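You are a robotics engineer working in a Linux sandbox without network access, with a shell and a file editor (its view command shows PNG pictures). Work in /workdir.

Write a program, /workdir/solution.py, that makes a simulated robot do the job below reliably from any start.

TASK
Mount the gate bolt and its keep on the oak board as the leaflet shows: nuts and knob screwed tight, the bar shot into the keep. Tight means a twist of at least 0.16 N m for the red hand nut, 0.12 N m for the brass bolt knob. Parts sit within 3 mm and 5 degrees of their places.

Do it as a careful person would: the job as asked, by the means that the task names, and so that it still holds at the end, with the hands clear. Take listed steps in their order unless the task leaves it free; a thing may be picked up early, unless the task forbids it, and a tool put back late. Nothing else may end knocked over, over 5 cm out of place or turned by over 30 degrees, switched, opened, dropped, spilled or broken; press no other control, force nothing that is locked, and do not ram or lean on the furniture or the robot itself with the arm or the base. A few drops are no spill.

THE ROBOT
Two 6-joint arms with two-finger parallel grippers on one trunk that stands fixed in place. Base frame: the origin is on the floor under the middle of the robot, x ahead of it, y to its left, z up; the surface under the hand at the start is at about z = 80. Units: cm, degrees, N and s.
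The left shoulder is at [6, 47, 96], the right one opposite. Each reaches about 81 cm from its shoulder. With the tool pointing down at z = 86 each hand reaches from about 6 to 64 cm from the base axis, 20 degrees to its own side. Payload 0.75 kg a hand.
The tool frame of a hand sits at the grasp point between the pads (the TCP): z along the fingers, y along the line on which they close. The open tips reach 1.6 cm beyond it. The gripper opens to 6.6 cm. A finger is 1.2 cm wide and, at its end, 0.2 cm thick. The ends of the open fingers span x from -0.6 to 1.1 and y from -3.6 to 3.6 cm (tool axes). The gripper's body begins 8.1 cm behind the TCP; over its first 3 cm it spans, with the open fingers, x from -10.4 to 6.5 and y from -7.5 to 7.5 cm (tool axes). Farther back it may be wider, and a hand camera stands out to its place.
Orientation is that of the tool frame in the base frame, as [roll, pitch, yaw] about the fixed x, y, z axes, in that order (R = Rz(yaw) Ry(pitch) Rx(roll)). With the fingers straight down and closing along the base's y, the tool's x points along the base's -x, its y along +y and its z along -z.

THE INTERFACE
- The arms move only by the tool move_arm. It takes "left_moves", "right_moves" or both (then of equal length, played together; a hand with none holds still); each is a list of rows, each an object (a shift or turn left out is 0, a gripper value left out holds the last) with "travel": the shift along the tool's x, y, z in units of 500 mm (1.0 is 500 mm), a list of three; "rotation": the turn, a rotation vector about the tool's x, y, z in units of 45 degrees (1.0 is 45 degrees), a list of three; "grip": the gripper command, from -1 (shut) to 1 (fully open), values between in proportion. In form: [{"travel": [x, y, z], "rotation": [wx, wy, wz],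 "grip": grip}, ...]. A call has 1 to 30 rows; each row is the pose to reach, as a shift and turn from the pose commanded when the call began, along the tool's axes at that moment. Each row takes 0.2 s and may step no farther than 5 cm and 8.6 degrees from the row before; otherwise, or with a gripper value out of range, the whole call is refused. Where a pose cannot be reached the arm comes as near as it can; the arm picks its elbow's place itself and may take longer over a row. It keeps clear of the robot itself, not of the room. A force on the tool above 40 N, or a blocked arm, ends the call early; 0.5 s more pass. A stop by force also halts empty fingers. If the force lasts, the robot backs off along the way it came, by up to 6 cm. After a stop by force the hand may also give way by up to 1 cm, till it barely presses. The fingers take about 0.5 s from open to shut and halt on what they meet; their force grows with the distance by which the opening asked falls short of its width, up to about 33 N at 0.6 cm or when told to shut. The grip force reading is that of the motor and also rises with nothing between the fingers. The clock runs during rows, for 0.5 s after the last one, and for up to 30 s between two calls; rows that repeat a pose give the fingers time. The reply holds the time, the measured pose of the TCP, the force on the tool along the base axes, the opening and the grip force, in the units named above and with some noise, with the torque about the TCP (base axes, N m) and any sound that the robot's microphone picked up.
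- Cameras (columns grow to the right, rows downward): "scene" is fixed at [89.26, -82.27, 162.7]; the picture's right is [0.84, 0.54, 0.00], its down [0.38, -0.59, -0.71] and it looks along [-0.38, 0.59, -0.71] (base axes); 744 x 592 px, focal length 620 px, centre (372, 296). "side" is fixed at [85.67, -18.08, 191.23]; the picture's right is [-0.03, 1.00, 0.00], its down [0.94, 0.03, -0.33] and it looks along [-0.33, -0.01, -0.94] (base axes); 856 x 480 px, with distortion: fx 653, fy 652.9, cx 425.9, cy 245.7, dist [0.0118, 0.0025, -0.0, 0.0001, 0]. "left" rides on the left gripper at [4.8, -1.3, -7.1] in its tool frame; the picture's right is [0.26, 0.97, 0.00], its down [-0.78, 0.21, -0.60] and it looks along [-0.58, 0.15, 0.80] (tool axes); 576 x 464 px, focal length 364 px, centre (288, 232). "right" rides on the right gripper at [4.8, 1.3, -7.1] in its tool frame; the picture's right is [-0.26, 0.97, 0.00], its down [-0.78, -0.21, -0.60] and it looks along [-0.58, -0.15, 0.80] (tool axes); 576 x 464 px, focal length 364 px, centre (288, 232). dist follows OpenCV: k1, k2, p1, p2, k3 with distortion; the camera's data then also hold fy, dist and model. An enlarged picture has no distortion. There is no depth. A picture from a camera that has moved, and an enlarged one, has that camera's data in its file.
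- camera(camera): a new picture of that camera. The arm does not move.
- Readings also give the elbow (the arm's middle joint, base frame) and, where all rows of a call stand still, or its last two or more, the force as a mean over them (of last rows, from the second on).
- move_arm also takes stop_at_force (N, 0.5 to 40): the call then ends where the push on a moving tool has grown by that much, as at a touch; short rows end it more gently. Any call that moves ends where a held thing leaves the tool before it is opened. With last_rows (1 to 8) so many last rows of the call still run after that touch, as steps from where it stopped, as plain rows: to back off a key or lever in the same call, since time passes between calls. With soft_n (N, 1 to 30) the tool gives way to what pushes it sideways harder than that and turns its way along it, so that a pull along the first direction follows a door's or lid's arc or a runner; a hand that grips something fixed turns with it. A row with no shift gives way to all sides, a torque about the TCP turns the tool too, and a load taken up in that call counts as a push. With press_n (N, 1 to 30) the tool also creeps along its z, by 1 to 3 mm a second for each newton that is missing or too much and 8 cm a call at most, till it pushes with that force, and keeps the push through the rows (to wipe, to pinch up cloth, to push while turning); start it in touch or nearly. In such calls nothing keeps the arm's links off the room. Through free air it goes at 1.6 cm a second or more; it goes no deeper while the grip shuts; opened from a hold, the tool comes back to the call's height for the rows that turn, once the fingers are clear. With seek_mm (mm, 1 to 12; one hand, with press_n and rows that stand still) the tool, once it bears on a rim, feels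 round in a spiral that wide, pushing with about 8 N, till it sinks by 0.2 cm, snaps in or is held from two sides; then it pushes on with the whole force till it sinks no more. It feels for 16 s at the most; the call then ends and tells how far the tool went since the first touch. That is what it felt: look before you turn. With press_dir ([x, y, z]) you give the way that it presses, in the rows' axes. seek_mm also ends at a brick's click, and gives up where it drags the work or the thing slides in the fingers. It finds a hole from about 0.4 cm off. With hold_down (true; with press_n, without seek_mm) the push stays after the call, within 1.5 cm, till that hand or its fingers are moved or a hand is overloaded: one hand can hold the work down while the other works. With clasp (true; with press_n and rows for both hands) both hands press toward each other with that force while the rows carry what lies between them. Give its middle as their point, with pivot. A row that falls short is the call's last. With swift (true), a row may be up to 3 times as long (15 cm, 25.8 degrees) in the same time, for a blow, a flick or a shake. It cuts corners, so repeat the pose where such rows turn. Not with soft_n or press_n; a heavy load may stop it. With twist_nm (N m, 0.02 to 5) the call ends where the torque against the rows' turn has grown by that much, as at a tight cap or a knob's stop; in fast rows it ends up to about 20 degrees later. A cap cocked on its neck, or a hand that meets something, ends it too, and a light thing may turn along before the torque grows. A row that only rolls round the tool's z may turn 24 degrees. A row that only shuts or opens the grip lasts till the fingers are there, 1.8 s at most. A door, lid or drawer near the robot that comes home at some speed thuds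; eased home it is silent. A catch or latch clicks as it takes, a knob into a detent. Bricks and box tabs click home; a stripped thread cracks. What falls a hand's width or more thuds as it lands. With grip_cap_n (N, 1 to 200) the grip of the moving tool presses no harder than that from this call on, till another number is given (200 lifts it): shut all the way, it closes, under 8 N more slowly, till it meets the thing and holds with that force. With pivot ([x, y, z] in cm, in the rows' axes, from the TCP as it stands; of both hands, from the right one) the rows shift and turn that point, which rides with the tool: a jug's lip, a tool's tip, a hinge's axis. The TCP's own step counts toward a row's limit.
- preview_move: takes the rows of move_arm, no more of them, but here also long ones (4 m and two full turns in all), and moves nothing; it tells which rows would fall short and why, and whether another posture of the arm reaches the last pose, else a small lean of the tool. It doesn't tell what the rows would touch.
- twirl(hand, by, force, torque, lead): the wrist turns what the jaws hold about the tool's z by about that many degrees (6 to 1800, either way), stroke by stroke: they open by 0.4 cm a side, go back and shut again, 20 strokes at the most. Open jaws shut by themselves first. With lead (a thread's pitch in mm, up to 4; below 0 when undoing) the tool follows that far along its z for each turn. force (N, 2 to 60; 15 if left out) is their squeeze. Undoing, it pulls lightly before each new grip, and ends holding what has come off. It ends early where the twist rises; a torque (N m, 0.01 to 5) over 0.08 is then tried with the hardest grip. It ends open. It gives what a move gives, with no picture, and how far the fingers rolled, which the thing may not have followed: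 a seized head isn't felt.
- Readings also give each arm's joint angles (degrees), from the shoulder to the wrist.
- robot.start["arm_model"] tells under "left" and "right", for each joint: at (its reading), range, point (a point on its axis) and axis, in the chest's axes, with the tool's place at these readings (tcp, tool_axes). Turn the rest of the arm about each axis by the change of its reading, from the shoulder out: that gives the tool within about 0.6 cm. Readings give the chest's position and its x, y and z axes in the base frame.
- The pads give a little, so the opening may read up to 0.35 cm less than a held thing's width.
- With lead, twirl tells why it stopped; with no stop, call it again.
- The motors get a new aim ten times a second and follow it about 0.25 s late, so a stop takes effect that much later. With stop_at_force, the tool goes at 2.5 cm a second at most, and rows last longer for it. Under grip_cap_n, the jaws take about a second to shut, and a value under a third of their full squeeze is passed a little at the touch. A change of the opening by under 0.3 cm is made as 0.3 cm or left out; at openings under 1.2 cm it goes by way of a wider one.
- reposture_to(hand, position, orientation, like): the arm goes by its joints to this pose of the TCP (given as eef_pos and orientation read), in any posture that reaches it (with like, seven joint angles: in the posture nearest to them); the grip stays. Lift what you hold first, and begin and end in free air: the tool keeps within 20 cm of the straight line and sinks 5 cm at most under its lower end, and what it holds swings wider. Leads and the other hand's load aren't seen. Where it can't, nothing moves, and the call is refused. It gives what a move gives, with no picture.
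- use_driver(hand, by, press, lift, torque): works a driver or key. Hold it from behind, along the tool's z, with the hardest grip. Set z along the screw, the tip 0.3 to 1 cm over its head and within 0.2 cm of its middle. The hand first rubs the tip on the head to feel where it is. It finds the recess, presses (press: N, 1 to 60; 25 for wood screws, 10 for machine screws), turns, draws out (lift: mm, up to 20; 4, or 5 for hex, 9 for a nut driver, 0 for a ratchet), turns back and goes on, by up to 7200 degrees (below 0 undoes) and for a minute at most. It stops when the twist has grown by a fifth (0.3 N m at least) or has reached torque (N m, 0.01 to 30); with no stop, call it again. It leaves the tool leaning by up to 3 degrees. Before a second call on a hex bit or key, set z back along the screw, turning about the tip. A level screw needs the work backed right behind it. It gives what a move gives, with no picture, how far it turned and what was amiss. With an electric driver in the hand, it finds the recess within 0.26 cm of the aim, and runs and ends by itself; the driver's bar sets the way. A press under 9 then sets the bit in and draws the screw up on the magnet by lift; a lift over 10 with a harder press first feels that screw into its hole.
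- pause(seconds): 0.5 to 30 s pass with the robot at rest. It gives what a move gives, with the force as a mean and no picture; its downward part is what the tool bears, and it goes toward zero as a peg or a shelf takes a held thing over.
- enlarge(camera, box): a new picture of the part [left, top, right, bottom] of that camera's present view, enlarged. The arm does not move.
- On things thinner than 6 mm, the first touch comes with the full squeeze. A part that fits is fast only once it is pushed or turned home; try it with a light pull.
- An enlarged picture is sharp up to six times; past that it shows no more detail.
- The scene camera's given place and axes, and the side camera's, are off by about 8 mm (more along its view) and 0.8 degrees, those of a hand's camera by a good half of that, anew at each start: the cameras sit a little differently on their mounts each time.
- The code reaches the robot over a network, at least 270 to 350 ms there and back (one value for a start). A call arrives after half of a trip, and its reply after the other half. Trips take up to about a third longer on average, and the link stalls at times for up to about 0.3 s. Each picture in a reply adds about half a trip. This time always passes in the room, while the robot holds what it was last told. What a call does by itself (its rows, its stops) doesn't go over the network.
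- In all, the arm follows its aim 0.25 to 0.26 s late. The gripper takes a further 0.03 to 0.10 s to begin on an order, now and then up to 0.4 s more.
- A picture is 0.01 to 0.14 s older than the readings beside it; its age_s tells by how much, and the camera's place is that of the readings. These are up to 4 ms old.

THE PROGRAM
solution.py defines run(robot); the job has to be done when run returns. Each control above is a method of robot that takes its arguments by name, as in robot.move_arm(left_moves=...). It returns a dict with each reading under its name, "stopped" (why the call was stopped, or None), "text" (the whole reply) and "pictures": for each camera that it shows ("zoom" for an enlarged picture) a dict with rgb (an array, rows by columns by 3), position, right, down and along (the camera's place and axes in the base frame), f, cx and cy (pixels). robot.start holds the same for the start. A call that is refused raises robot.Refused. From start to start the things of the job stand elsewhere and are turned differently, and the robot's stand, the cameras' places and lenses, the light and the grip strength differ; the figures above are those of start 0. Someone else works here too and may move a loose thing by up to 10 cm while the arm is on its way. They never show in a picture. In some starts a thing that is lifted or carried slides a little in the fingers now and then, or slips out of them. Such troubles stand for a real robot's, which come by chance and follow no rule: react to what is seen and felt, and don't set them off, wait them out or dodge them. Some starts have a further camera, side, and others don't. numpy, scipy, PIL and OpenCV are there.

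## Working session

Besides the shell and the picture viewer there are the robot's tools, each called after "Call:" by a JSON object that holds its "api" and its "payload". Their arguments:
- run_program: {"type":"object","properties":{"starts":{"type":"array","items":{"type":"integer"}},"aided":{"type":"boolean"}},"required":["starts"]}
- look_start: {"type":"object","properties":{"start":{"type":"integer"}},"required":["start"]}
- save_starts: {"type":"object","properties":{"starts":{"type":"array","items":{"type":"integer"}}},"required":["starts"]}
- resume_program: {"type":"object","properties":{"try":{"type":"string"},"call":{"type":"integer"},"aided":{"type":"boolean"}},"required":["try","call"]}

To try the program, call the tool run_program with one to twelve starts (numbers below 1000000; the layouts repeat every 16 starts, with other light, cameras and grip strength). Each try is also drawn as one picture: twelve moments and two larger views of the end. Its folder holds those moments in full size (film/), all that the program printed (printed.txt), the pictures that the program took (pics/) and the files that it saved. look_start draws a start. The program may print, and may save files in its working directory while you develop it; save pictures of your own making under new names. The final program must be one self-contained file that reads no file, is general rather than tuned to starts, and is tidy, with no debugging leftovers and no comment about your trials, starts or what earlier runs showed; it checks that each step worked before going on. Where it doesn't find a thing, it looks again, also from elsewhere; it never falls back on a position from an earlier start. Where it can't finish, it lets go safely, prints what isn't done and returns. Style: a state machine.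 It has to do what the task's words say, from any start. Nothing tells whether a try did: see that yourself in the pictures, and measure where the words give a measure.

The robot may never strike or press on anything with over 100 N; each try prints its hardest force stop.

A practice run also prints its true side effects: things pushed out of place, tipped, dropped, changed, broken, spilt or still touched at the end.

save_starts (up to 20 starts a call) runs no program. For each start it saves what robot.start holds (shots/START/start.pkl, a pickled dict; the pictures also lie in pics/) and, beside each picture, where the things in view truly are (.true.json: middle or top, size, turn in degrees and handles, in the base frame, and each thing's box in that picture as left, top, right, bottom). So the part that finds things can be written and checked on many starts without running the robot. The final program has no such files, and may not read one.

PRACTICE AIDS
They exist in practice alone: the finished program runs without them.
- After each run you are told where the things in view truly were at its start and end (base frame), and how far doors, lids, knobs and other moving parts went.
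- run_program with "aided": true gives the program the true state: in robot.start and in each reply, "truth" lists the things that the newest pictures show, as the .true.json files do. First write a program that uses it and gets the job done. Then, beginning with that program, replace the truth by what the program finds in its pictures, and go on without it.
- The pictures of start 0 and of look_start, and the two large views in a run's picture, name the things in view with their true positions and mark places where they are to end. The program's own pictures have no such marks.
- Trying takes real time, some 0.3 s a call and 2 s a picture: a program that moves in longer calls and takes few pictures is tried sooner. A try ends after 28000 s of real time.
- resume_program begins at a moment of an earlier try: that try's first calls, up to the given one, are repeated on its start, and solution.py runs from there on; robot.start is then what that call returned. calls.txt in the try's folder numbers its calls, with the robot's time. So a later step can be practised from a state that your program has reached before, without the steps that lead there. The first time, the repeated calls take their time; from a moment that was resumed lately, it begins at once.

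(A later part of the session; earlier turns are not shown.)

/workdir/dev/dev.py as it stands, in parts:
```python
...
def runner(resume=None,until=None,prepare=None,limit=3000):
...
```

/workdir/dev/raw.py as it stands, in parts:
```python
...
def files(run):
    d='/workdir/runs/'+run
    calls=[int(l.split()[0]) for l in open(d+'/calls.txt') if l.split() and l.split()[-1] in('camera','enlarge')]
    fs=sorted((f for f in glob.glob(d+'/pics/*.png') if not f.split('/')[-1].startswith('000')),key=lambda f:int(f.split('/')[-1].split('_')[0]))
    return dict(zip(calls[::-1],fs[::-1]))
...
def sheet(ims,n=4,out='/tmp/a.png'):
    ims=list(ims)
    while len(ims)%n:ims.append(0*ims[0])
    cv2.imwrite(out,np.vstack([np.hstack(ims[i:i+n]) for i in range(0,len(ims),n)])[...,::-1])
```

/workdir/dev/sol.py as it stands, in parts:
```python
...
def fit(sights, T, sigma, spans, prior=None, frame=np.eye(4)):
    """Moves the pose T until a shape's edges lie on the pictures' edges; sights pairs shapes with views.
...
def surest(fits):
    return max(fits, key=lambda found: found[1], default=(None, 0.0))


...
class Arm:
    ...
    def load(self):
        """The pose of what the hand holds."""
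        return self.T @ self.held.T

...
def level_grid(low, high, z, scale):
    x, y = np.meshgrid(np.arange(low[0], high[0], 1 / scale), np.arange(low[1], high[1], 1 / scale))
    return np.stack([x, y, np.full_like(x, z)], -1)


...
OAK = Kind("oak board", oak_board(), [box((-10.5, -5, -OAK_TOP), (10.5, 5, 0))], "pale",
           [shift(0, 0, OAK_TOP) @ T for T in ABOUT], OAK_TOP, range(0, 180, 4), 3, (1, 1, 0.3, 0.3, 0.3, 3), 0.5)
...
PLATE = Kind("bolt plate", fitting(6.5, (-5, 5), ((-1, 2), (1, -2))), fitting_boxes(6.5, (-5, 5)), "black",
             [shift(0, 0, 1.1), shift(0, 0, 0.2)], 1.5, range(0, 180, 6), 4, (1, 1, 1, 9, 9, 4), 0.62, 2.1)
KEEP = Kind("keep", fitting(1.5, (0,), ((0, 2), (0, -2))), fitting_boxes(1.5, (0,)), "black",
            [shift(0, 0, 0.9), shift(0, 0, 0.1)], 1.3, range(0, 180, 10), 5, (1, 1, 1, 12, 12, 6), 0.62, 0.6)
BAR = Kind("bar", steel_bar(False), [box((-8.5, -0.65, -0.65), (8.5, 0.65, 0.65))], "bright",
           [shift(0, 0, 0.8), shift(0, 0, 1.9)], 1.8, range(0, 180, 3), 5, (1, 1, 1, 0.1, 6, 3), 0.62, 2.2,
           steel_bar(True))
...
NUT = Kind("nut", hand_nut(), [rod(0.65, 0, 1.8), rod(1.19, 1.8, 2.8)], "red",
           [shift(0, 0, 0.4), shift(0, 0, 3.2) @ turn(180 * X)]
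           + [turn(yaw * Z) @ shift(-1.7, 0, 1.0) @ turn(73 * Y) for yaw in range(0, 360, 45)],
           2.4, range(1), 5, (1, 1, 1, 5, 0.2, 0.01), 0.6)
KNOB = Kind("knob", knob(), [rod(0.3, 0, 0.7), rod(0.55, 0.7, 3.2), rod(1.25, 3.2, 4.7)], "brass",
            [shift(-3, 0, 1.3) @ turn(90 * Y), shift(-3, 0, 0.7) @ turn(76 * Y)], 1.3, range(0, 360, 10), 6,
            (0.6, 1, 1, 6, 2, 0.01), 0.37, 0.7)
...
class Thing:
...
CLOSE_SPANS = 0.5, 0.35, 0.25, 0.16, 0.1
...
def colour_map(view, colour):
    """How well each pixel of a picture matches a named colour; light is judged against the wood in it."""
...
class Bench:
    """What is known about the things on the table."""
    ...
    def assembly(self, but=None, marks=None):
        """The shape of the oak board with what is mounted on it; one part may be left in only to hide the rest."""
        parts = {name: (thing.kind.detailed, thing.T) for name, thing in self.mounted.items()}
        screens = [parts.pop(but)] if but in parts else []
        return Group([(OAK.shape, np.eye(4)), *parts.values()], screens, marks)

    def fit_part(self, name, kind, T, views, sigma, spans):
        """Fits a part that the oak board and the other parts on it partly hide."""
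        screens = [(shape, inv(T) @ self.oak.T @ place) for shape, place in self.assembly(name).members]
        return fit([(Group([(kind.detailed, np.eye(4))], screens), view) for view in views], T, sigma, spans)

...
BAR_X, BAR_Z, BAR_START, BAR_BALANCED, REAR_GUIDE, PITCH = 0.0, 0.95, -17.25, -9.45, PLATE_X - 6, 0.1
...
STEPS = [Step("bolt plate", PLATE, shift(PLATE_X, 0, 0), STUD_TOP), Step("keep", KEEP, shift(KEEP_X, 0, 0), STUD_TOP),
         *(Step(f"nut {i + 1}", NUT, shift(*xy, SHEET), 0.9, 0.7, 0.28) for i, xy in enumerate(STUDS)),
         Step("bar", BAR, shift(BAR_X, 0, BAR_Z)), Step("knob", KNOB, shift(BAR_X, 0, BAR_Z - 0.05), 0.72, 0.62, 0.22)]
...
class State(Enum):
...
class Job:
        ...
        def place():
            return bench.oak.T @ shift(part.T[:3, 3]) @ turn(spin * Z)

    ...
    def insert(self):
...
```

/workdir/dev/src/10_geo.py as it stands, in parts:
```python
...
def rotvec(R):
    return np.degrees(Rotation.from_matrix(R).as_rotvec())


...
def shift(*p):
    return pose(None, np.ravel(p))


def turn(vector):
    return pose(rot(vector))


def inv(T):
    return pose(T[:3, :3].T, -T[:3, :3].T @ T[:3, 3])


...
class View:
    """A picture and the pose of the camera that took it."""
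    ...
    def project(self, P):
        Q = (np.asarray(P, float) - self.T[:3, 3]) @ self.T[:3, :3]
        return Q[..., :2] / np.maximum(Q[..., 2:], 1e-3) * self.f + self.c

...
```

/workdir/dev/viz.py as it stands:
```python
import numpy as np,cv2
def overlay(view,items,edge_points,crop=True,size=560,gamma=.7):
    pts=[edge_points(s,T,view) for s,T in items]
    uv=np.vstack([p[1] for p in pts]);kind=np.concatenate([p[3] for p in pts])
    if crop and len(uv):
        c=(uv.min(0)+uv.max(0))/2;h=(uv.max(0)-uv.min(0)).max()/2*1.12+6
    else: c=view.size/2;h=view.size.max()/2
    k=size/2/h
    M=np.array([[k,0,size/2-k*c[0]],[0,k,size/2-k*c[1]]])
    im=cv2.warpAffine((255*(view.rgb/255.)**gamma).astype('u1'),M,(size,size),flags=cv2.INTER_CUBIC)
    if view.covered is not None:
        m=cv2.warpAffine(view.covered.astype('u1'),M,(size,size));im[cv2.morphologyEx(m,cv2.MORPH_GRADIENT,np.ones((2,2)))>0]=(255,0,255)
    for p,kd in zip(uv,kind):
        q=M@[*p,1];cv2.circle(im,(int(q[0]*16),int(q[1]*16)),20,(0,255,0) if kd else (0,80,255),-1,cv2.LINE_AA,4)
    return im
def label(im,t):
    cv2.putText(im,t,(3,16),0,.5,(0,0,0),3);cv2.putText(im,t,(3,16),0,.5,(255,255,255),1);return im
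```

```bash
cd /workdir; cat dev/src/50_find.py
```

```text
# ---------------------------------------------------------------- finding things

def box(lo, hi, T=np.eye(4)):
    """A box as the pose of its middle and its half sizes."""
    return T @ shift(np.add(lo, hi) / 2), np.subtract(hi, lo) / 2


def rod(radius, lo, hi):
    return box((-radius, -radius, lo), (radius, radius, hi))


BOX_CORNERS = np.array(list(itertools.product((-1, 1), repeat=3)))
ROD_CORNERS = np.array([rot(yaw * Z) @ [1.03, 0, z] for yaw in range(0, 360, 30) for z in (-1, 1)])


def corners(boxes, T=np.eye(4), signs=BOX_CORNERS):
    return np.vstack([apply(T @ middle, signs * half) for middle, half in boxes])


def fitting_boxes(half, guides):
    return [box((-half, -2.9, 0), (half, 2.9, SHEET))] + [
        box((x - 1, -GUIDE_OUT, 0), (x + 1, GUIDE_OUT, GUIDE_TOP)) for x in guides]


@dataclass(eq=False)
class Kind:
    """What a thing looks like, and how it is searched for."""
    name: str
    shape: Shape
    boxes: list
    colour: str
    rests: list  # the poses in which it may lie on a level, the usual one first
    height: float  # at which its outline is seen from above
    yaws: range
    scale: float  # of the search, in points a cm
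    sigma: tuple
    sure: float  # the share of its edges that has to be found
    weight: float = 0.0
    detailed: Shape = None  # its shape once it is known which way up it is

    def __post_init__(self):
        self.detailed = self.detailed or self.shape


ABOUT = [np.eye(4), turn(180 * Z)]
OAK = Kind("oak board", oak_board(), [box((-10.5, -5, -OAK_TOP), (10.5, 5, 0))], "pale",
           [shift(0, 0, OAK_TOP) @ T for T in ABOUT], OAK_TOP, range(0, 180, 4), 3, (1, 1, 0.3, 0.3, 0.3, 3), 0.5)
TRAY = Kind("parts board", parts_board(),
            [box((-16.5, -8.5, -0.9), (16.5, 8.5, 0))] + [box(*stand) for stand in TRAY_STANDS], "pale",
            [shift(0, 0, 0.9) @ T for T in ABOUT], 0.9, range(0, 180, 3), 2, (1, 1, 0.01, 0.01, 0.01, 3), 0.45)
LEAFLET = Kind("leaflet", leaflet(),
               [box((-21, 0, 0), (21, 0.4, LEAFLET_PANEL), pose(LEAFLET_SLOPE, (0, -9.65, 0))),
                box((-21, -9.65, 0), (21, 9.65, 0.3))], "bright",
               [np.eye(4)], 0.2, range(-120, -59, 4), 1.5, (3, 3, 0.1, 0.2, 0.2, 4), 0.55)
PLATE = Kind("bolt plate", fitting(6.5, (-5, 5), ((-1, 2), (1, -2))), fitting_boxes(6.5, (-5, 5)), "black",
             [shift(0, 0, 1.1), shift(0, 0, 0.2)], 1.5, range(0, 180, 6), 4, (1, 1, 1, 9, 9, 4), 0.62, 2.1)
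KEEP = Kind("keep", fitting(1.5, (0,), ((0, 2), (0, -2))), fitting_boxes(1.5, (0,)), "black",
            [shift(0, 0, 0.9), shift(0, 0, 0.1)], 1.3, range(0, 180, 10), 5, (1, 1, 1, 12, 12, 6), 0.62, 0.6)
BAR = Kind("bar", steel_bar(False), [box((-8.5, -0.65, -0.65), (8.5, 0.65, 0.65))], "bright",
           [shift(0, 0, 0.8), shift(0, 0, 1.9)], 1.8, range(0, 180, 3), 5, (1, 1, 1, 0.1, 6, 3), 0.62, 2.2,
           steel_bar(True))
BAR_LEANING = replace(BAR, rests=[shift(0, 0, 2.8) @ turn(tilt * Y) for tilt in (-12, 12)], height=3.4)
NUT = Kind("nut", hand_nut(), [rod(0.65, 0, 1.8), rod(1.19, 1.8, 2.8)], "red",
           [shift(0, 0, 0.4), shift(0, 0, 3.2) @ turn(180 * X)]
           + [turn(yaw * Z) @ shift(-1.7, 0, 1.0) @ turn(73 * Y) for yaw in range(0, 360, 45)],
           2.4, range(1), 5, (1, 1, 1, 5, 0.2, 0.01), 0.6)
KNOB = Kind("knob", knob(), [rod(0.3, 0, 0.7), rod(0.55, 0.7, 3.2), rod(1.25, 3.2, 4.7)], "brass",
            [shift(-3, 0, 1.3) @ turn(90 * Y), shift(-3, 0, 0.7) @ turn(76 * Y)], 1.3, range(0, 360, 10), 6,
            (0.6, 1, 1, 6, 2, 0.01), 0.37, 0.7)
KNOB_ON_HEAD = replace(KNOB, boxes=KNOB.boxes[:2], rests=[shift(0, 0, 4.8) @ turn(180 * X)], height=4.1,
                       yaws=range(1), sigma=(1, 1, 0.4, 2, 2, 0.01))


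@dataclass(eq=False)
class Thing:
    kind: Kind
    T: np.ndarray

    @property
    def corners(self):
        return corners(self.kind.boxes, self.T)

    @property
    def middle(self):
        return (self.corners.min(0) + self.corners.max(0)) / 2

    @property
    def boxes(self):
        return [(self.T @ middle, half) for middle, half in self.kind.boxes]


CLOSE_SPANS = 0.5, 0.35, 0.25, 0.16, 0.1


def edge_field(image):
    """Edges as vectors of twice their angle, so that it doesn't count which side is the brighter one."""
    g = cv2.Sobel(image, -1, 1, 0) + 1j * cv2.Sobel(image, -1, 0, 1)
    return (g * g).reshape(*image.shape[:2], -1).sum(2)


def colour_map(view, colour):
    """How well each pixel of a picture matches a named colour; light is judged against the wood in it."""
    if not view.colours:
        R, G, B = np.moveaxis(cv2.GaussianBlur(view.rgb.astype("f4"), (0, 0), 0.7), 2, 0)
        warm, red = (R - B) / (R + B + 20), ramp((R - G) / (R + G + 20), 0.22, 0.32) * ramp(B / (G + 1), 0.6, 0.8)
        light, grey = G / np.median(np.r_[G[warm > 0.25], 150]), ramp(np.abs(warm), 0.2, 0.1)
        golden = cv2.erode(ramp(warm, 0.12, 0.22) * ramp(G / (R + 1), 0.55, 0.65), np.ones((3, 3)))
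        glinting = ramp(np.sqrt(np.abs(edge_field(np.log(G + 40)))), 0.2, 0.9)
        maps = dict(black=grey * ramp(light, 1.1, 0.7), bright=grey * ramp(light, 0.55, 0.8), red=red,
                    pale=ramp(warm, 0.12, 0.18) * ramp(warm, 0.4, 0.32), brass=golden * glinting,
                    table=ramp(warm, 0.2, 0.3) * (1 - red))
        view.colours = {name: (255 * value).astype("u1") for name, value in maps.items()}
    return view.colours[colour]


def plan_view(views, colour, grid):
    """The colour and the edges of all pictures on one level grid; steep, near pictures count most."""
    total, shade, edges = np.full(grid.shape[:2], 1e-3), 0, 0
    for view in views:
        uv = np.clip(view.project(grid), -5, 5000).astype("f4")
        height = view.T[2, 3] - grid[0, 0, 2]
        weight = (height / np.linalg.norm(grid - view.T[:3, 3], axis=2)) ** 8 * (30 / height) ** 2
        weight *= cv2.erode(view.shows(grid).astype("u1"), np.ones((3, 3)))
        field = edge_field(np.log(view.sample(uv) + 60))
        total, edges = total + weight, edges + weight * field / (np.abs(field) + 0.6)
        shade = shade + weight * cv2.remap(colour_map(view, colour), uv, None, cv2.INTER_LINEAR) / 255
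    return (shade / total).astype("f4"), edges / total


def footprint(boxes, T, scale, margin=1.5):
    """The boxes at that pose as seen from above: a square mask round the origin."""
    half = int((np.linalg.norm(corners(boxes, T)[:, :2], axis=1).max() + margin) * scale)
    mask = np.zeros((2 * half + 1,) * 2, "u1")
    for part in boxes:
        outline = corners([part], T)[:, :2] * scale + half
        cv2.fillConvexPoly(mask, cv2.convexHull((16 * outline).astype("i4")), 255, cv2.LINE_AA, 4)
    return cv2.erode(mask, np.ones((2, 2))).astype("f4") / 255


def under(boxes, grid, margin):
    """Which points of a level grid lie under or over these boxes."""
    mask = np.zeros(grid.shape[:2], "u1")
    scale = 1 / (grid[0, 1, 0] - grid[0, 0, 0])
    for middle, half in boxes:
        outline = (corners([(middle, half + margin)])[:, :2] - grid[0, 0, :2]) * scale
        cv2.fillConvexPoly(mask, cv2.convexHull((16 * outline).astype("i4")), 1, shift=4)
    return mask > 0


def likely_places(kind, views, region, level, count, taken=()):
    """Where a thing's outline best matches the view from above: poses on that level, with their scores."""
    grid = level_grid(*region, level + kind.height, kind.scale)
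    shade, edges = plan_view(views, kind.colour, grid)
    scores = []
    for yaw in kind.yaws:
        body = footprint(kind.boxes, turn(yaw * Z) @ kind.rests[0], kind.scale)
        rim = cv2.dilate(body, np.ones((2 * int(max(2, kind.scale)) + 1,) * 2)) - body
        outline = edge_field(cv2.GaussianBlur(body, (0, 0), 0.6))
        outline /= np.abs(outline).sum()
        layers = (shade, body / body.sum() - 0.7 * rim / rim.sum()), (edges.real, outline.real), (
            edges.imag, outline.imag)
        scores.append(sum(cv2.filter2D(image.astype("f4"), -1, pattern, borderType=cv2.BORDER_CONSTANT)
                          for image, pattern in layers))
    score, best = np.max(scores, 0), np.argmax(scores, 0)
    score[under(taken, grid, 0.1)] = -1
    places = []
    for _ in range(count):
        at = np.unravel_index(score.argmax(), score.shape)
        if score[at] > 0.3:
            places.append((pose(rot(kind.yaws[best[at]] * Z), (*grid[at][:2], level)), score[at]))
        offsets = (grid - grid[at]) @ rot(kind.yaws[best[at]] * Z)
        score[np.linalg.norm(offsets / [4 if kind.shape is BAR.shape else 2, 2, 1], axis=2) < 1] = -1
    return places


def examine(kind, T, views, shape=None):
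    """Fits a thing to the pictures that show it best; its share is judged in each of them by itself."""
    P = corners(kind.boxes, T)
    worth = [view.shows(P).mean() ** 2 * view.f / np.linalg.norm(P.mean(0) - view.T[:3, 3]) ** 2 for view in views]
    sights = [(shape or kind.shape, views[i]) for i in np.argsort(worth)[::-1][:4] if worth[i] > 0.2 * max(worth)]
    T, _ = fit(sights, T, kind.sigma, np.array([1.0, 0.7, 0.5, 0.35, 0.25]) * kind.sigma[1])
    shares = [fit([sight], T, np.minimum(kind.sigma, [0.2] * 3 + [1] * 3), (0.3, 0.2))[1] for sight in sights]
    return T, np.mean(shares or [0])


def identify(kind, poses, views):
    """The best fit from these starting poses; the first of them has the benefit of the doubt."""
    tries = [examine(kind, T, views) for T in poses]
    return tries[np.argmax([share - 0.03 * bool(i) for i, (_, share) in enumerate(tries)])]


def fit_close(kind, views, T, sigma, spans, frame=np.eye(4)):
    """Fits a part to close pictures. These may show only one end of the bar, so it is fitted from several starts
    along its length, with and without its hole, and the fit that accounts for the most edges counts."""
    def from_start(shape, x):
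        A, share = fit([(shape, view) for view in views], T @ shift(x, 0, 0), sigma, spans, frame=frame)
        return (A, share), (share - 0.45) * sum(edge_points(shape, A, view)[4].sum() for view in views) - abs(x)

    starts = itertools.product((BAR.shape, BAR.detailed), 0.8 * np.arange(-3, 4)) if kind is BAR else [(kind.shape, 0)]
    return surest(itertools.starmap(from_start, starts))[0]


def recognise(kind, poses, view):
    """Finds a part in one close picture, at one of these poses or a little beside the first."""
    near = fit([(kind.shape, view)], poses[0], kind.sigma, CLOSE_SPANS[2:4])
    T, share = surest([identify(kind, poses, [view]), near])
    if share < kind.sure:
        beside = [shift(way * axis) @ poses[0] for axis in view.T[:3, :2].T for way in (-1.2, 1.2)]
        other, its_share = identify(kind, beside, [view])
        T, share = (other, its_share) if its_share > share + 0.08 else (T, share)
    return fit_close(BAR, [view], T, BAR.sigma, CLOSE_SPANS[:4]) if kind is BAR else (T, share)


def search(kind, views, region, level, taken=(), count=3):
    """Poses in which a thing may lie in a region, each with a measure of how well the pictures bear it out."""
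    found = []
    for place, score in likely_places(kind, views, region, level, count, taken):
        T, share = identify(kind, [place @ rest for rest in kind.rests], views)
        if share > kind.sure:
            found.append((T, score + share))
    return found


UNSEEN = 0.15


def hole_depth(bar, views):
    """How much darker than all round it the darkest spot on the bar's z face is; UNSEEN if no picture shows it."""
    face = np.stack([*np.meshgrid(np.linspace(-3, 3, 61), np.linspace(-0.7, 0.7, 15)), np.full((15, 61), 0.65)], -1)
    middle, ring = apply(bar, face[7, 20:41]), [np.round(5 * rot(a * Z)[0, :2]).astype(int) for a in range(0, 360, 45)]
    dips, weights = [UNSEEN], [1.0]
    for view in views:
        to_eye = view.T[:3, 3] - middle[10]
        size = unit(to_eye) @ bar[:3, 2] * view.f / np.linalg.norm(to_eye)
        if size > 3 and view.shows(middle).all():
            P = apply(fit([(BAR.shape, view)], bar, (0.01, 0.3, 0.3, 0.1, 1, 1), (0.4, 0.25))[0], face)
            light = cv2.blur(view.sample(view.project(P))[..., 1], (2, 2)) + 10
            rim = np.min([np.roll(light, step, (0, 1)) for step in ring], 0)
            dips.append(((1 - light / rim) * view.shows(P))[5:10, 5:-5].max())
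            weights.append(min(size, 12) ** 2 / 9)
    return np.average(dips, weights=weights)


def hole_up(bar, views):
    """The bar's pose, rolled so that its z comes out of the face with the hole."""
    return max((bar @ turn(90 * quarter * X) for quarter in range(4)), key=lambda T: hole_depth(T, views))


class Bench:
    """What is known about the things on the table."""

    def __init__(self):
        self.oak = self.tray = self.leaflet = None
        self.loose, self.mounted = [], {}  # mounted: name -> Thing with its pose on the oak board
        self.home = None  # where the oak board is to stay
        self.refuted = []  # parts as they seemed to lie where a close look then showed none
        self.grid = level_grid((14, -50), (70, 54), TABLE, 2)
        self.table, self.front = np.zeros(self.grid.shape[:2], bool), 14.0

    def on_oak(self, name):
        return Thing(self.mounted[name].kind, self.oak.T @ self.mounted[name].T)

    def way_home(self):
        return (self.home - self.oak.T[:3, 3]) * [1, 1, 0]

    def things(self, but=None):
        """All things but one, which may also be given by its name on the oak board."""
        free = [thing for thing in (self.oak, self.tray, self.leaflet, *self.loose) if thing and thing is not but]
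        return free + [self.on_oak(name) for name in self.mounted if name != but]

    def boxes(self, but=None):
        return [part for thing in self.things(but) for part in thing.boxes]

    def ground(self, but=None):
        """For each point of the grid, how high over the table a part would rest; where none may, far higher."""
        height = np.where(self.table | under([] if but is None else but.boxes, self.grid, 1.5), 0, 9).astype("f4")
        if self.tray:
            height[under(self.tray.boxes[:1], self.grid, 1.0)] = 0
            height[under(self.tray.boxes[:1], self.grid, 0.0)] = 0.9
            height[under(self.tray.boxes[1:], self.grid, 0.1)] = 1.75
        for thing in self.things(but):
            if thing is not self.tray:
                height[under(thing.boxes, self.grid, 1.3)] = 9
        height[self.grid[..., 0] < self.front + 2] = 9
        return height

    def clutter(self):
        """Boxes round what else stands on the table, of which nothing is known but that it isn't wood."""
        strange = ~self.table & ~under(self.boxes(), self.grid, 2.5) & (self.grid[..., 0] > self.front + 2)
        outlines, _ = cv2.findContours(strange.astype("u1"), cv2.RETR_EXTERNAL, cv2.CHAIN_APPROX_SIMPLE)
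        rectangles = [cv2.minAreaRect(outline) for outline in outlines if cv2.contourArea(outline) > 12]
        return [(pose(rot(yaw * Z), self.grid[0, 0] + [x / 2, y / 2, 0]), np.array([a / 4, b / 4, 3.5]))
                for (x, y), (a, b), yaw in rectangles]

    def assembly(self, but=None, marks=None):
        """The shape of the oak board with what is mounted on it; one part may be left in only to hide the rest."""
        parts = {name: (thing.kind.detailed, thing.T) for name, thing in self.mounted.items()}
        screens = [parts.pop(but)] if but in parts else []
        return Group([(OAK.shape, np.eye(4)), *parts.values()], screens, marks)

    def fit_part(self, name, kind, T, views, sigma, spans):
        """Fits a part that the oak board and the other parts on it partly hide."""
        screens = [(shape, inv(T) @ self.oak.T @ place) for shape, place in self.assembly(name).members]
        return fit([(Group([(kind.detailed, np.eye(4))], screens), view) for view in views], T, sigma, spans)

    def refit(self, name, views, sigma, spans):
        """Measures anew where on the oak board a mounted part is; returns the share of its edges that were found."""
        part = self.mounted[name]
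        T, share = surest(self.fit_part(name, part.kind, self.oak.T @ part.T, views, sigma, rounds)
                          for rounds in (spans, spans[-2:]))
        if part.kind is KNOB and share < 0.55:  # it may have slid along with the bar
            starts = (self.oak.T @ shift(x, 0, 0) @ part.T for x in np.linspace(-2, 2, 9))
            slid = surest(self.fit_part(name, KNOB, start, views, sigma, spans) for start in starts)
            T, share = slid if slid[1] > max(0.5, share) else (T, share)
        if share > 0.8 * part.kind.sure:
            part.T = inv(self.oak.T) @ T
        return share

    def survey(self, views, wanted):
        """Finds the boards, the leaflet and the loose parts of the wanted kinds; returns what it missed."""
        wood = plan_view(views, "table", self.grid)[0] > 0.6
        self.front = self.grid[0, np.argmax(wood[40:-40].mean(0) > 0.5), 0]
        self.table = cv2.morphologyEx(wood.astype("u1"), cv2.MORPH_CLOSE, np.ones((2, 2))) > 0
        region = (self.front - 3, -50), (70, 54)
        T = self.find_oak(views, region)
        if T is None:
            return [OAK]
        self.home = T[:3, 3] + (self.way_home() if self.oak else 0)
        self.oak = Thing(OAK, T)
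        T, _ = surest(search(TRAY, views, region, TABLE))
        self.tray = self.tray if T is None else Thing(TRAY, T)
        T, _ = surest(search(LEAFLET, views, ((self.front - 1, -90), (75, 90)), TABLE, count=4))
        self.leaflet = self.leaflet if T is None else Thing(LEAFLET, T)
        earlier, self.loose, missed = self.loose, [], []
        for kind in wanted:
            thing = self.find(kind, views, region, [thing.T for thing in earlier if thing.kind is kind is not NUT])
            if thing:
                self.loose.append(thing)
            else:
                missed.append(kind)
        return missed

    def find_oak(self, views, region):
        """The oak board's pose: by its own outline, by the plate on it, or where it was last seen."""
        poses = [place @ rest for place, _ in likely_places(OAK, views, region, TABLE, 3) for rest in OAK.rests]
        if PLATE.name in self.mounted:
            poses += [place @ spin @ shift(-PLATE_X, 0, 0) for spin in ABOUT
                      for place, _ in likely_places(PLATE, views, region, TABLE + OAK_TOP, 1)]
        finds = [examine(OAK, T, views, self.assembly()) for T in poses]
        if self.oak:
            T, share = examine(OAK, self.oak.T, views, self.assembly())
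            finds.append((T, share + 0.12 * (np.linalg.norm(difference(T, self.oak.T)[:2]) < 1)))
        T, share = surest(finds)
        return T if share > OAK.sure else None

    def find(self, kind, views, region, last_seen):
        """A loose part that is not yet known: on the table, on the oak board, or where it was last seen."""
        known = [thing for thing in self.things() if thing.kind not in (OAK, TRAY, LEAFLET)]
        taken = [part for thing in known if thing.kind.colour == kind.colour for part in thing.boxes]
        beside, near = self.oak.boxes + (self.leaflet.boxes if self.leaflet else []), self.oak.corners[:, :2]
        searches = [(kind, region, TABLE, taken + beside),
                    (kind, (near.min(0) - 4, near.max(0) + 4), TABLE + OAK_TOP, taken)]
        searches += [(KNOB_ON_HEAD, region, TABLE, beside)] * (kind is KNOB)
        searches += [(BAR_LEANING, (near.min(0) - 11, near.max(0) + 11), TABLE, beside)] * (kind is BAR)
        found = []
        for looks, *where in searches:
            for T, merit in search(looks, views, *where, {NUT: 2, BAR: 8}.get(kind, 4)):
                errors = [np.linalg.norm(T[:2, 3] - thing.T[:2, 3]) for thing in self.refuted if thing.kind is kind]
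                found.append((T, merit - 0.15 * np.sum(np.less(errors, 2))))
            if surest(found)[1] > (1.05 if kind is KNOB else 0):
                break
        if not found:
            found = [(T, share) for T, share in (examine(kind, T, views) for T in last_seen) if share > 0.9 * kind.sure]
        T, _ = surest(found)
        return None if T is None else Thing(kind, hole_up(T, views) if kind is BAR else levelled(kind, T))

    def rested(self, kind, T, view):
        """A loose part's pose. Pictures tell little of how far away the shiny knob is, so it is moved along the
        line of sight until its head lies on the table or on the parts board."""
        if kind is KNOB:
            head, lowest = apply(T, 3.9 * Z), corners([rod(1.2, 3.5, 4.5)], T, ROD_CORNERS)[:, 2].min()
            low, high = (max([TABLE] + [middle[2, 3] + half[2] for middle, half in self.tray.boxes
                                        if (np.abs(apply(inv(middle), head)) < half + margin)[:2].all()])
                         for margin in (-0.7, 0.7)) if self.tray else (TABLE, TABLE + 2)
            rise, sight = np.clip(lowest, low - 0.2, high + 0.5) - lowest, head - view.T[:3, 3]
            T = shift(sight * rise / sight[2]) @ T if abs(rise) < 1.2 else T
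        return levelled(kind, T)
```

```bash
cd /workdir; cat > /tmp/b.py <<'E'
import sys;sys.path.insert(0,'/workdir/dev')
from raw import *
F=files('044_start86')
B=Bench();B.oak=Thing(OAK,shift(40.5,-17,83.6)@turn(-88*Z))
for s in STEPS[:6]:B.mounted[s.name]=Thing(s.kind,s.place.copy())
B.mounted['bar'].T=shift(-2.5,0,BAR_Z)
ims=[]
for c in (648,650,652,654,656,842,844,846,848,987,989,991,993,995):
    f=F[c];p=json.load(open(f[:-4]+'.json'));p['rgb']=cv2.imread(f)[...,::-1].copy();v=View(p)
    v.covered[:]=cv2.dilate((cv2.erode((p['rgb'].max(2)<0).astype('u1'),np.ones((9,9)))),np.ones((9,9)))>0
    A=B.assembly('bar')
    T,sh=surest(fit([(A,v)],shift(x,y,0)@shift(40.5,-17,83.6)@turn(yaw*Z),(3,3,2,4,4,5),(1.5,1,0.8)+CLOSE_SPANS) for x in(-1.5,0,1.5) for y in (-2,0,2,4) for yaw in(-88,))
    B.oak.T=T
    out=f'{c} {sh:.2f} '
    r={}
    for n in('bolt plate','keep'):
        t=B.mounted[n];P,s2=B.fit_part(n,t.kind,T@t.T,[v],(0.3,0.3,0.03,0.1,0.1,3),CLOSE_SPANS[1:]+(0.07,));r[n]=P
        D=inv(T@t.T)@P;out+=f' {n} {s2:.2f} {D[:3,3]} {rotvec(D[:3,:3])}'
    D=inv(r['bolt plate'])@r['keep'];print(out,' rel',D[:3,3],rotvec(D[:3,:3]))
E
python /tmp/b.py
```

```text
648 0.23  bolt plate 0.25 [ 0.   -0.04 -0.  ] [ 0.   -0.    0.32] keep 0.19 [ 0.03 -0.03 -0.01] [ 0.01  0.   -0.39]  rel [ 8.73 -0.03 -0.01] [ 0.01  0.   -0.71]
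650 0.22  bolt plate 0.25 [ 0.01  0.   -0.01] [-0.02  0.01 -0.07] keep 0.30 [-0.48  0.    0.  ] [ 0.   0.  -2.6]  rel [8.21 0.01 0.01] [ 0.02 -0.01 -2.53]
652 0.84  bolt plate 0.00 [0. 0. 0.] [0. 0. 0.] keep 0.00 [0. 0. 0.] [0. 0. 0.]  rel [ 8.7 -0.  -0. ] [0. 0. 0.]
654 0.22  bolt plate 0.29 [-0.15 -0.01 -0.  ] [0.02 0.01 0.17] keep 0.39 [ 0.03  0.01 -0.  ] [ 0.    0.01 -1.03]  rel [ 8.88 -0.01  0.  ] [-0.02 -0.   -1.2 ]
656 0.85  bolt plate 0.00 [0. 0. 0.] [0. 0. 0.] keep 0.00 [0. 0. 0.] [0. 0. 0.]  rel [8.7 0.  0. ] [0. 0. 0.]
842 0.28  bolt plate 0.12 [-0.09  0.08  0.  ] [-0.   -0.   -2.23] keep 0.30 [-0.15  0.24  0.  ] [ 0.   -0.01  2.14]  rel [8.62 0.49 0.  ] [ 0.01 -0.01  4.38]
844 0.30  bolt plate 0.14 [ 0.01 -0.14 -0.  ] [-0.   -0.    0.26] keep 0.00 [ 0.03 -0.03  0.  ] [ 0.    0.   -1.04]  rel [8.72 0.07 0.  ] [ 0.    0.   -1.31]
846 0.29  bolt plate 0.42 [-0.19 -0.01 -0.  ] [0.02 0.02 0.22] keep 0.41 [-0.01 -0.14 -0.01] [-0.01  0.03 -0.04]  rel [ 8.87 -0.16 -0.  ] [-0.03  0.01 -0.25]
848 0.36  bolt plate 0.46 [-0.03  0.02  0.  ] [-0.01 -0.03  0.86] keep 0.37 [-0.03 -0.01  0.  ] [-0.01  0.01  0.25]  rel [ 8.7  -0.17 -0.  ] [-0.    0.03 -0.61]
987 0.22  bolt plate 0.29 [-0.18  0.02 -0.  ] [ 0.    0.   -0.04] keep 0.20 [0.16 0.01 0.  ] [ 0.01  0.   -0.09]  rel [9.04 0.   0.01] [ 0.   -0.   -0.05]
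989 0.20  bolt plate 0.33 [0.02 0.   0.  ] [-0.   -0.01 -0.06] keep 0.23 [-0.09 -0.01  0.  ] [-0.   -0.   -1.46]  rel [ 8.59 -0.    0.  ] [ 0.    0.01 -1.4 ]
991 0.58  bolt plate 0.00 [0. 0. 0.] [0. 0. 0.] keep 0.00 [0. 0. 0.] [0. 0. 0.]  rel [8.7 0.  0. ] [0. 0. 0.]
993 0.44  bolt plate 0.46 [ 0.03 -0.03 -0.  ] [-0.01  0.02  0.64] keep 0.33 [ 0.04 -0.01  0.  ] [ 0.    0.   -0.78]  rel [ 8.71 -0.07  0.01] [ 0.01 -0.01 -1.42]
995 0.00  bolt plate 0.00 [0. 0. 0.] [0. 0. 0.] keep 0.00 [0. 0. 0.] [0. 0. 0.]  rel [8.7 0.  0. ] [0. 0. 0.]
```

```bash
cd /workdir; cat > /tmp/b.py <<'E'
import sys;sys.path.insert(0,'/workdir/dev')
from raw import *
F=files('044_start86')
B=Bench()
for s in STEPS[:6]:B.mounted[s.name]=Thing(s.kind,s.place.copy())
B.mounted['bar'].T=shift(-2.5,0,BAR_Z)
ims=[]
for c in (646,648,650,652,654,656,658,840,842,844,846,848,850,987,989,991,993,995,997):
    f=F[c];p=json.load(open(f[:-4]+'.json'));p['rgb']=cv2.imread(f)[...,::-1].copy();v=View(p)
    grid=level_grid((25,-45),(60,5),86.7,10);red=cv2.remap(colour_map(v,'red'),v.project(grid).astype('f4'),None,1)>128
    n,lab,st,cen=cv2.connectedComponentsWithStats(red.astype('u1'));P=np.array([cen[i]/10+[25,-45] for i in range(1,n) if st[i,4]>300])
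    if len(P)!=3:continue
    P=P[np.argsort(-P[:,1])];d=P[2]-(P[0]+P[1])/2;yaw=np.degrees(np.arctan2(d[1],d[0])-np.arctan2(-2,8.7))
    T0=shift(*(P[0]+P[1])/2,83.6)@turn(yaw*Z)@shift(2,0,0)
    A=B.assembly('bar')
    T,sh=surest(fit([(A,v)],shift(x,y,0)@T0,(2,2,2,4,4,4),(1,0.8)+CLOSE_SPANS) for x in(-0.7,0,0.7) for y in (-0.7,0,0.7))
    B.oak=Thing(OAK,T)
    out=f'{c} {sh:.2f} '
    r={}
    for n in('bolt plate','keep'):
        t=B.mounted[n];P,s2=B.fit_part(n,t.kind,T@t.T,[v],(0.3,0.3,0.03,0.1,0.1,3),CLOSE_SPANS[1:]+(0.07,));r[n]=P
        D=inv(T@t.T)@P;out+=f' {n} {s2:.2f} {D[:2,3]} {rotvec(D[:3,:3])[2]:.2f}'
    D=inv(r['bolt plate'])@r['keep'];print(out,' rel',D[:3,3],rotvec(D[:3,:3]),T[:3,3])
    if sh>0.5:ims.append(overlay(v,[(A,T)],edge_points,crop=True,size=600))
sheet([cv2.resize(i,(600,480)) for i in ims[:6]],3)
E
python /tmp/b.py
```

```text
650 0.74  bolt plate 0.74 [-0.01 -0.03] -0.97 keep 0.76 [0.02 0.05] -0.02  rel [ 8.73  0.23 -0.02] [ 0.1  -0.01  0.95] [ 45.74 -18.12  83.94]
840 0.68  bolt plate 0.49 [0.   0.03] -1.19 keep 0.74 [0.03 0.07] -0.50  rel [8.73 0.22 0.02] [ 0.07 -0.01  0.69] [ 45.27 -18.61  83.81]
842 0.71  bolt plate 0.76 [-0.02 -0.02] -1.14 keep 0.76 [0.04 0.04] -0.08  rel [ 8.75  0.23 -0.01] [ 0.1  -0.03  1.05] [ 45.11 -19.23  84.18]
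844 0.76  bolt plate 0.83 [ 0.01 -0.01] -0.94 keep 0.72 [-0.    0.08] -0.33  rel [ 8.69  0.23 -0.01] [-0.   -0.08  0.6 ] [ 44.36 -19.6   83.25]
846 0.80  bolt plate 0.82 [-0.02  0.01] -0.97 keep 0.73 [0.01 0.06] -0.67  rel [8.73 0.2  0.03] [ 0.11 -0.05  0.3 ] [ 45.06 -19.38  83.57]
989 0.73  bolt plate 0.75 [-0.03 -0.03] -1.14 keep 0.75 [0.03 0.04] 0.09  rel [ 8.76  0.25 -0.02] [-0.02 -0.03  1.23] [ 44.23 -20.18  83.93]
993 0.69  bolt plate 0.62 [-0.01  0.  ] -0.88 keep 0.59 [0.   0.04] 0.01  rel [8.71 0.17 0.04] [ 0.09 -0.02  0.89] [ 43.98 -20.28  83.3 ]
```

```bash
cd /workdir; cat > /tmp/c.py <<'E'
import sys;sys.path.insert(0,'/workdir/dev')
from raw import *
def load(f):
    d=pickle.load(open(f,'rb'));vs=[]
    for jpg,T,f_,c,cov in d['views']:
        rgb=cv2.imdecode(jpg,1)
        v=View(dict(rgb=rgb,position=T[:3,3],right=T[:3,0],down=T[:3,1],along=T[:3,2],f=f_,cx=c[0],cy=c[1]));v.T=T;v.c=c
        v.covered=np.unpackbits(cov)[:rgb.shape[0]*rgb.shape[1]].reshape(rgb.shape[:2]).astype(v.covered.dtype);vs.append(v)
    return d,vs
K={k.name:k for k in(PLATE,KEEP,NUT,BAR,KNOB)}
for run in sorted(glob.glob('/workdir/runs/04[012]_*')):
    fs=sorted(glob.glob(run+'/dump/*.pkl'),key=lambda f:int(f.split('/')[-1][:-4]));out=''
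    seen=set()
    for f in fs:
        d=pickle.load(open(f,'rb'));key=(d['step'],d['state'])
        if key not in(('keep','CHECK'),('nut 3','SEAT'),('nut 3','TIGHTEN'),('knob','INSPECT')) or key in seen:continue
        seen.add(key);d,vs=load(f)
        B=Bench();B.oak=Thing(OAK,d['T']);B.mounted={n:Thing(K[k],T) for n,(k,T) in d['mounted'].items()}
        B.mounted.setdefault('keep',Thing(KEEP,STEPS[1].place));r={}
        for n in('bolt plate','keep'):
            t=B.mounted[n];r[n]=B.fit_part(n,t.kind,d['T']@t.T,vs[:1],(0.3,0.3,0.03,0.1,0.1,3),CLOSE_SPANS[2:]+(0.07,))
        D=inv(r['bolt plate'][0])@r['keep'][0];yaw=rotvec((inv(d['T'])@r['bolt plate'][0])[:3,:3])[2]
        out+=f" | {key[0]} {key[1][:4]} rel {D[1,3]:+.2f} yaw {yaw:+.1f} ({r['bolt plate'][1]:.1f},{r['keep'][1]:.1f})"
    print(run[-11:],out,flush=True)
E
cp /tmp/c.py dev/keeprel.py; time python /tmp/c.py
```

```text
040_start68  | knob INSP rel +0.01 yaw -0.0 (0.7,0.7)
041_start68  | knob INSP rel +0.01 yaw -0.0 (0.7,0.7)
042_start69  | keep CHEC rel +0.09 yaw -0.3 (0.8,0.5) | nut 3 SEAT rel +0.11 yaw -0.4 (0.7,0.7) | nut 3 TIGH rel -0.01 yaw -0.6 (0.7,0.5) | knob INSP rel +0.06 yaw -0.5 (0.7,0.7)
042_start71  | keep CHEC rel -0.03 yaw +0.2 (0.7,0.6)
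042_start75  | keep CHEC rel -0.04 yaw +0.3 (0.7,0.6) | nut 3 SEAT rel +0.02 yaw -0.5 (0.8,0.7) | nut 3 TIGH rel -0.02 yaw -0.6 (0.7,0.5) | knob INSP rel -0.02 yaw -0.0 (0.6,0.6)
042_start76  | keep CHEC rel +0.19 yaw -0.8 (0.8,0.6) | nut 3 SEAT rel +0.16 yaw -1.5 (0.9,0.8) | nut 3 TIGH rel +0.24 yaw -1.2 (0.7,0.5)
042_start79  | keep CHEC rel -0.01 yaw -0.1 (0.7,0.6) | nut 3 SEAT rel +0.01 yaw -0.1 (0.9,0.7) | nut 3 TIGH rel -0.03 yaw -0.2 (0.8,0.7)
042_start81  | keep CHEC rel -0.01 yaw +0.2 (0.8,0.7) | nut 3 SEAT rel +0.04 yaw -0.7 (0.8,0.6) | nut 3 TIGH rel -0.03 yaw -0.5 (0.8,0.7) | knob INSP rel +0.02 yaw -0.1 (0.6,0.7)
042_start82  | keep CHEC rel -0.07 yaw +0.2 (0.8,0.6) | nut 3 SEAT rel +0.03 yaw -0.2 (0.8,0.7) | nut 3 TIGH rel -0.01 yaw +0.2 (0.8,0.8) | knob INSP rel -0.00 yaw +0.1 (0.7,0.7)
042_start84  | keep CHEC rel -0.04 yaw +0.1 (0.8,0.6) | nut 3 SEAT rel -0.04 yaw +0.1 (0.8,0.6) | nut 3 TIGH rel +0.01 yaw +0.0 (0.8,0.5)
042_start88  | keep CHEC rel +0.00 yaw +0.3 (0.8,0.5) | nut 3 SEAT rel -0.00 yaw -0.1 (0.8,0.8) | nut 3 TIGH rel +0.03 yaw +0.2 (0.8,0.8)
042_start89  | keep CHEC rel -0.06 yaw +0.1 (0.7,0.5) | nut 3 SEAT rel +0.00 yaw -0.3 (0.8,0.6) | nut 3 TIGH rel -0.09 yaw -0.0 (0.7,0.5) | knob INSP rel -0.03 yaw +0.0 (0.6,0.6)
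real	0m4.390s
user	0m2.890s
sys	0m0.118s
```

```bash
cd /workdir; python - <<'E'
import sys;sys.path.insert(0,'/workdir/dev')
from raw import *
for run,lo,hi in(('044_start108',60,462),('044_start83',150,290)):
  F=files(run)
  T={int(l.split()[0]):l.split()[1] for l in open(f'/workdir/runs/{run}/calls.txt')}
  for c in sorted(F):
    if lo<c<hi:
        p=json.load(open(F[c][:-4]+'.json'));print(c,F[c].split('/')[-1][:-4].split('_')[1][0],*np.round(p['position']).astype(int),end=' | ')
  print('\n')
E
```

```text
63 z 51 32 92 | 65 z 29 1 92 | 72 z 30 4 96 | 75 z 30 4 92 | 80 z 30 4 94 | 82 r 48 -15 96 | 83 z 48 -15 96 | 85 z 44 -17 94 | 86 r 44 -17 94 | 87 z 44 -17 94 | 95 z 44 -17 94 | 97 z 44 -17 93 | 99 z 44 -17 93 | 103 r 44 -15 97 | 104 z 44 -15 97 | 106 z 33 -4 97 | 109 z 32 -4 93 | 118 z 32 -3 94 | 120 r 40 -15 97 | 121 z 40 -15 97 | 123 z 44 -18 96 | 124 r 44 -18 96 | 125 z 44 -18 96 | 131 z 44 -18 95 | 133 z 44 -18 94 | 136 r 44 -17 98 | 137 z 44 -17 98 | 145 r 12 -24 118 | 147 r 13 -5 117 | 149 r 26 -4 113 | 151 r 30 -10 113 | 153 r 34 -8 110 | 155 r 37 -22 116 | 157 r 25 -18 118 | 159 r 35 -35 116 | 161 r 23 -34 118 | 165 l 13 25 117 | 167 l 13 5 116 | 169 l 26 4 113 | 171 l 30 10 113 | 173 l 34 8 110 | 175 l 37 22 116 | 177 l 26 19 117 | 179 l 35 35 115 | 181 l 23 36 118 | 188 r 11 -25 115 | 190 r 13 -6 114 | 192 r 27 -5 111 | 194 r 27 -9 111 | 196 r 34 -9 107 | 198 r 36 -23 113 | 200 r 25 -19 115 | 202 r 34 -36 113 | 204 r 20 -35 116 | 208 l 12 26 114 | 210 l 13 7 113 | 212 l 26 5 110 | 214 l 27 10 110 | 216 l 34 10 107 | 218 l 36 24 113 | 220 l 25 20 114 | 222 l 34 37 112 | 224 l 21 37 115 | 231 r 14 -24 117 | 233 r 14 -5 116 | 235 r 27 -4 112 | 237 r 31 -12 113 | 239 r 36 -9 110 | 241 r 38 -23 115 | 243 r 27 -19 117 | 245 r 36 -35 115 | 247 r 24 -36 118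 | 251 l 15 25 116 | 253 l 14 5 115 | 255 l 27 4 111 | 257 l 31 12 112 | 259 l 35 9 109 | 261 l 38 23 115 | 263 l 27 19 116 | 265 l 36 36 114 | 267 l 25 37 117 | 274 r 13 -20 118 | 276 r 14 -1 116 | 278 r 27 -1 112 | 280 r 30 -6 114 | 282 r 35 -5 110 | 284 r 38 -20 115 | 286 r 27 -15 117 | 288 r 36 -33 115 | 290 r 24 -32 119 | 294 l 12 23 119 | 296 l 13 3 117 | 298 l 26 2 114 | 300 l 28 7 115 | 302 l 33 7 111 | 304 l 36 21 117 | 306 l 25 17 118 | 308 l 34 34 117 | 310 l 22 34 119 | 313 z 34 21 95 | 316 z 34 21 93 | 321 z 35 21 93 | 323 z 30 2 92 | 330 z 31 1 96 | 337 r 12 -24 118 | 339 r 13 -5 117 | 341 r 26 -3 113 | 343 r 30 -10 114 | 345 r 34 -8 110 | 347 r 37 -22 116 | 349 r 25 -18 118 | 351 r 35 -35 116 | 353 r 23 -35 118 | 357 l 13 24 118 | 359 l 13 5 116 | 361 l 26 4 113 | 363 l 30 10 113 | 365 l 34 8 110 | 367 l 37 22 115 | 369 l 26 18 117 | 371 l 35 35 115 | 373 l 23 35 118 | 380 r 11 -25 115 | 382 r 13 -6 114 | 384 r 26 -5 110 | 386 r 27 -9 111 | 388 r 33 -9 107 | 390 r 36 -23 113 | 392 r 25 -19 115 | 394 r 34 -36 113 | 396 r 21 -35 116 | 399 l 12 25 114 | 401 l 13 6 113 | 403 l 26 5 110 | 405 l 26 9 110 | 407 l 33 9 107 | 409 l 36 24 113 | 411 l 25 20 114 | 413 l 34 37 113 | 415 l 21 36 115 | 422 r 14 -24 117 | 424 r 14 -5 116 | 426 r 27 -4 112 | 428 r 31 -12 113 | 430 r 36 -9 109 | 432 r 38 -23 115 | 434 r 27 -19 117 | 436 r 36 -35 115 | 438 r 24 -36 118 | 441 l 15 25 117 | 443 l 14 5 115 | 445 l 27 4 112 | 447 l 31 12 113 | 449 l 36 8 109 | 451 l 38 23 115 | 453 l 27 19 116 | 455 l 36 36 115 | 457 l 25 37 117 | 

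154 z 39 -31 93 | 156 z 39 -31 94 | 159 r 43 -27 96 | 160 z 43 -27 96 | 162 z 39 -30 95 | 163 r 39 -30 95 | 164 z 39 -30 95 | 170 z 39 -30 94 | 172 z 38 -30 94 | 174 z 38 -29 93 | 178 r 38 -27 97 | 179 z 38 -27 97 | 182 z 51 -9 96 | 185 z 50 -8 92 | 192 z 49 -8 93 | 202 r 12 -25 114 | 204 r 13 -6 113 | 206 r 26 -4 109 | 208 r 26 -8 110 | 210 r 34 -8 106 | 212 r 36 -23 112 | 214 r 25 -19 114 | 216 r 35 -36 112 | 218 r 22 -36 115 | 222 l 12 25 115 | 224 l 13 6 114 | 226 l 27 5 110 | 228 l 27 9 110 | 230 l 34 10 107 | 232 l 36 24 113 | 234 l 26 20 114 | 236 l 34 37 113 | 238 l 21 36 116 | 246 r 15 -24 117 | 248 r 14 -4 115 | 250 r 27 -3 111 | 252 r 32 -11 113 | 254 r 36 -8 109 | 256 r 39 -22 115 | 258 r 27 -18 116 | 260 r 37 -36 114 | 262 r 25 -36 117 | 266 l 15 25 117 | 268 l 15 5 115 | 270 l 27 4 112 | 272 l 32 12 112 | 274 l 36 9 109 | 276 l 39 23 115 | 278 l 28 19 117 | 280 l 37 36 115 | 282 l 25 36 118 | 
```

```bash
cd /workdir; cp solution.py dev/solution_044.py; cat > solution.py <<'E'
import sys;sys.path.insert(0,'/workdir/dev')
from dev import *
run=runner(until=lambda job:job.setbacks>=2 or len(job.todo)<5 or (len(job.todo)==5 and job.state is State.SEAT))
E
```

```text
(no output)
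```

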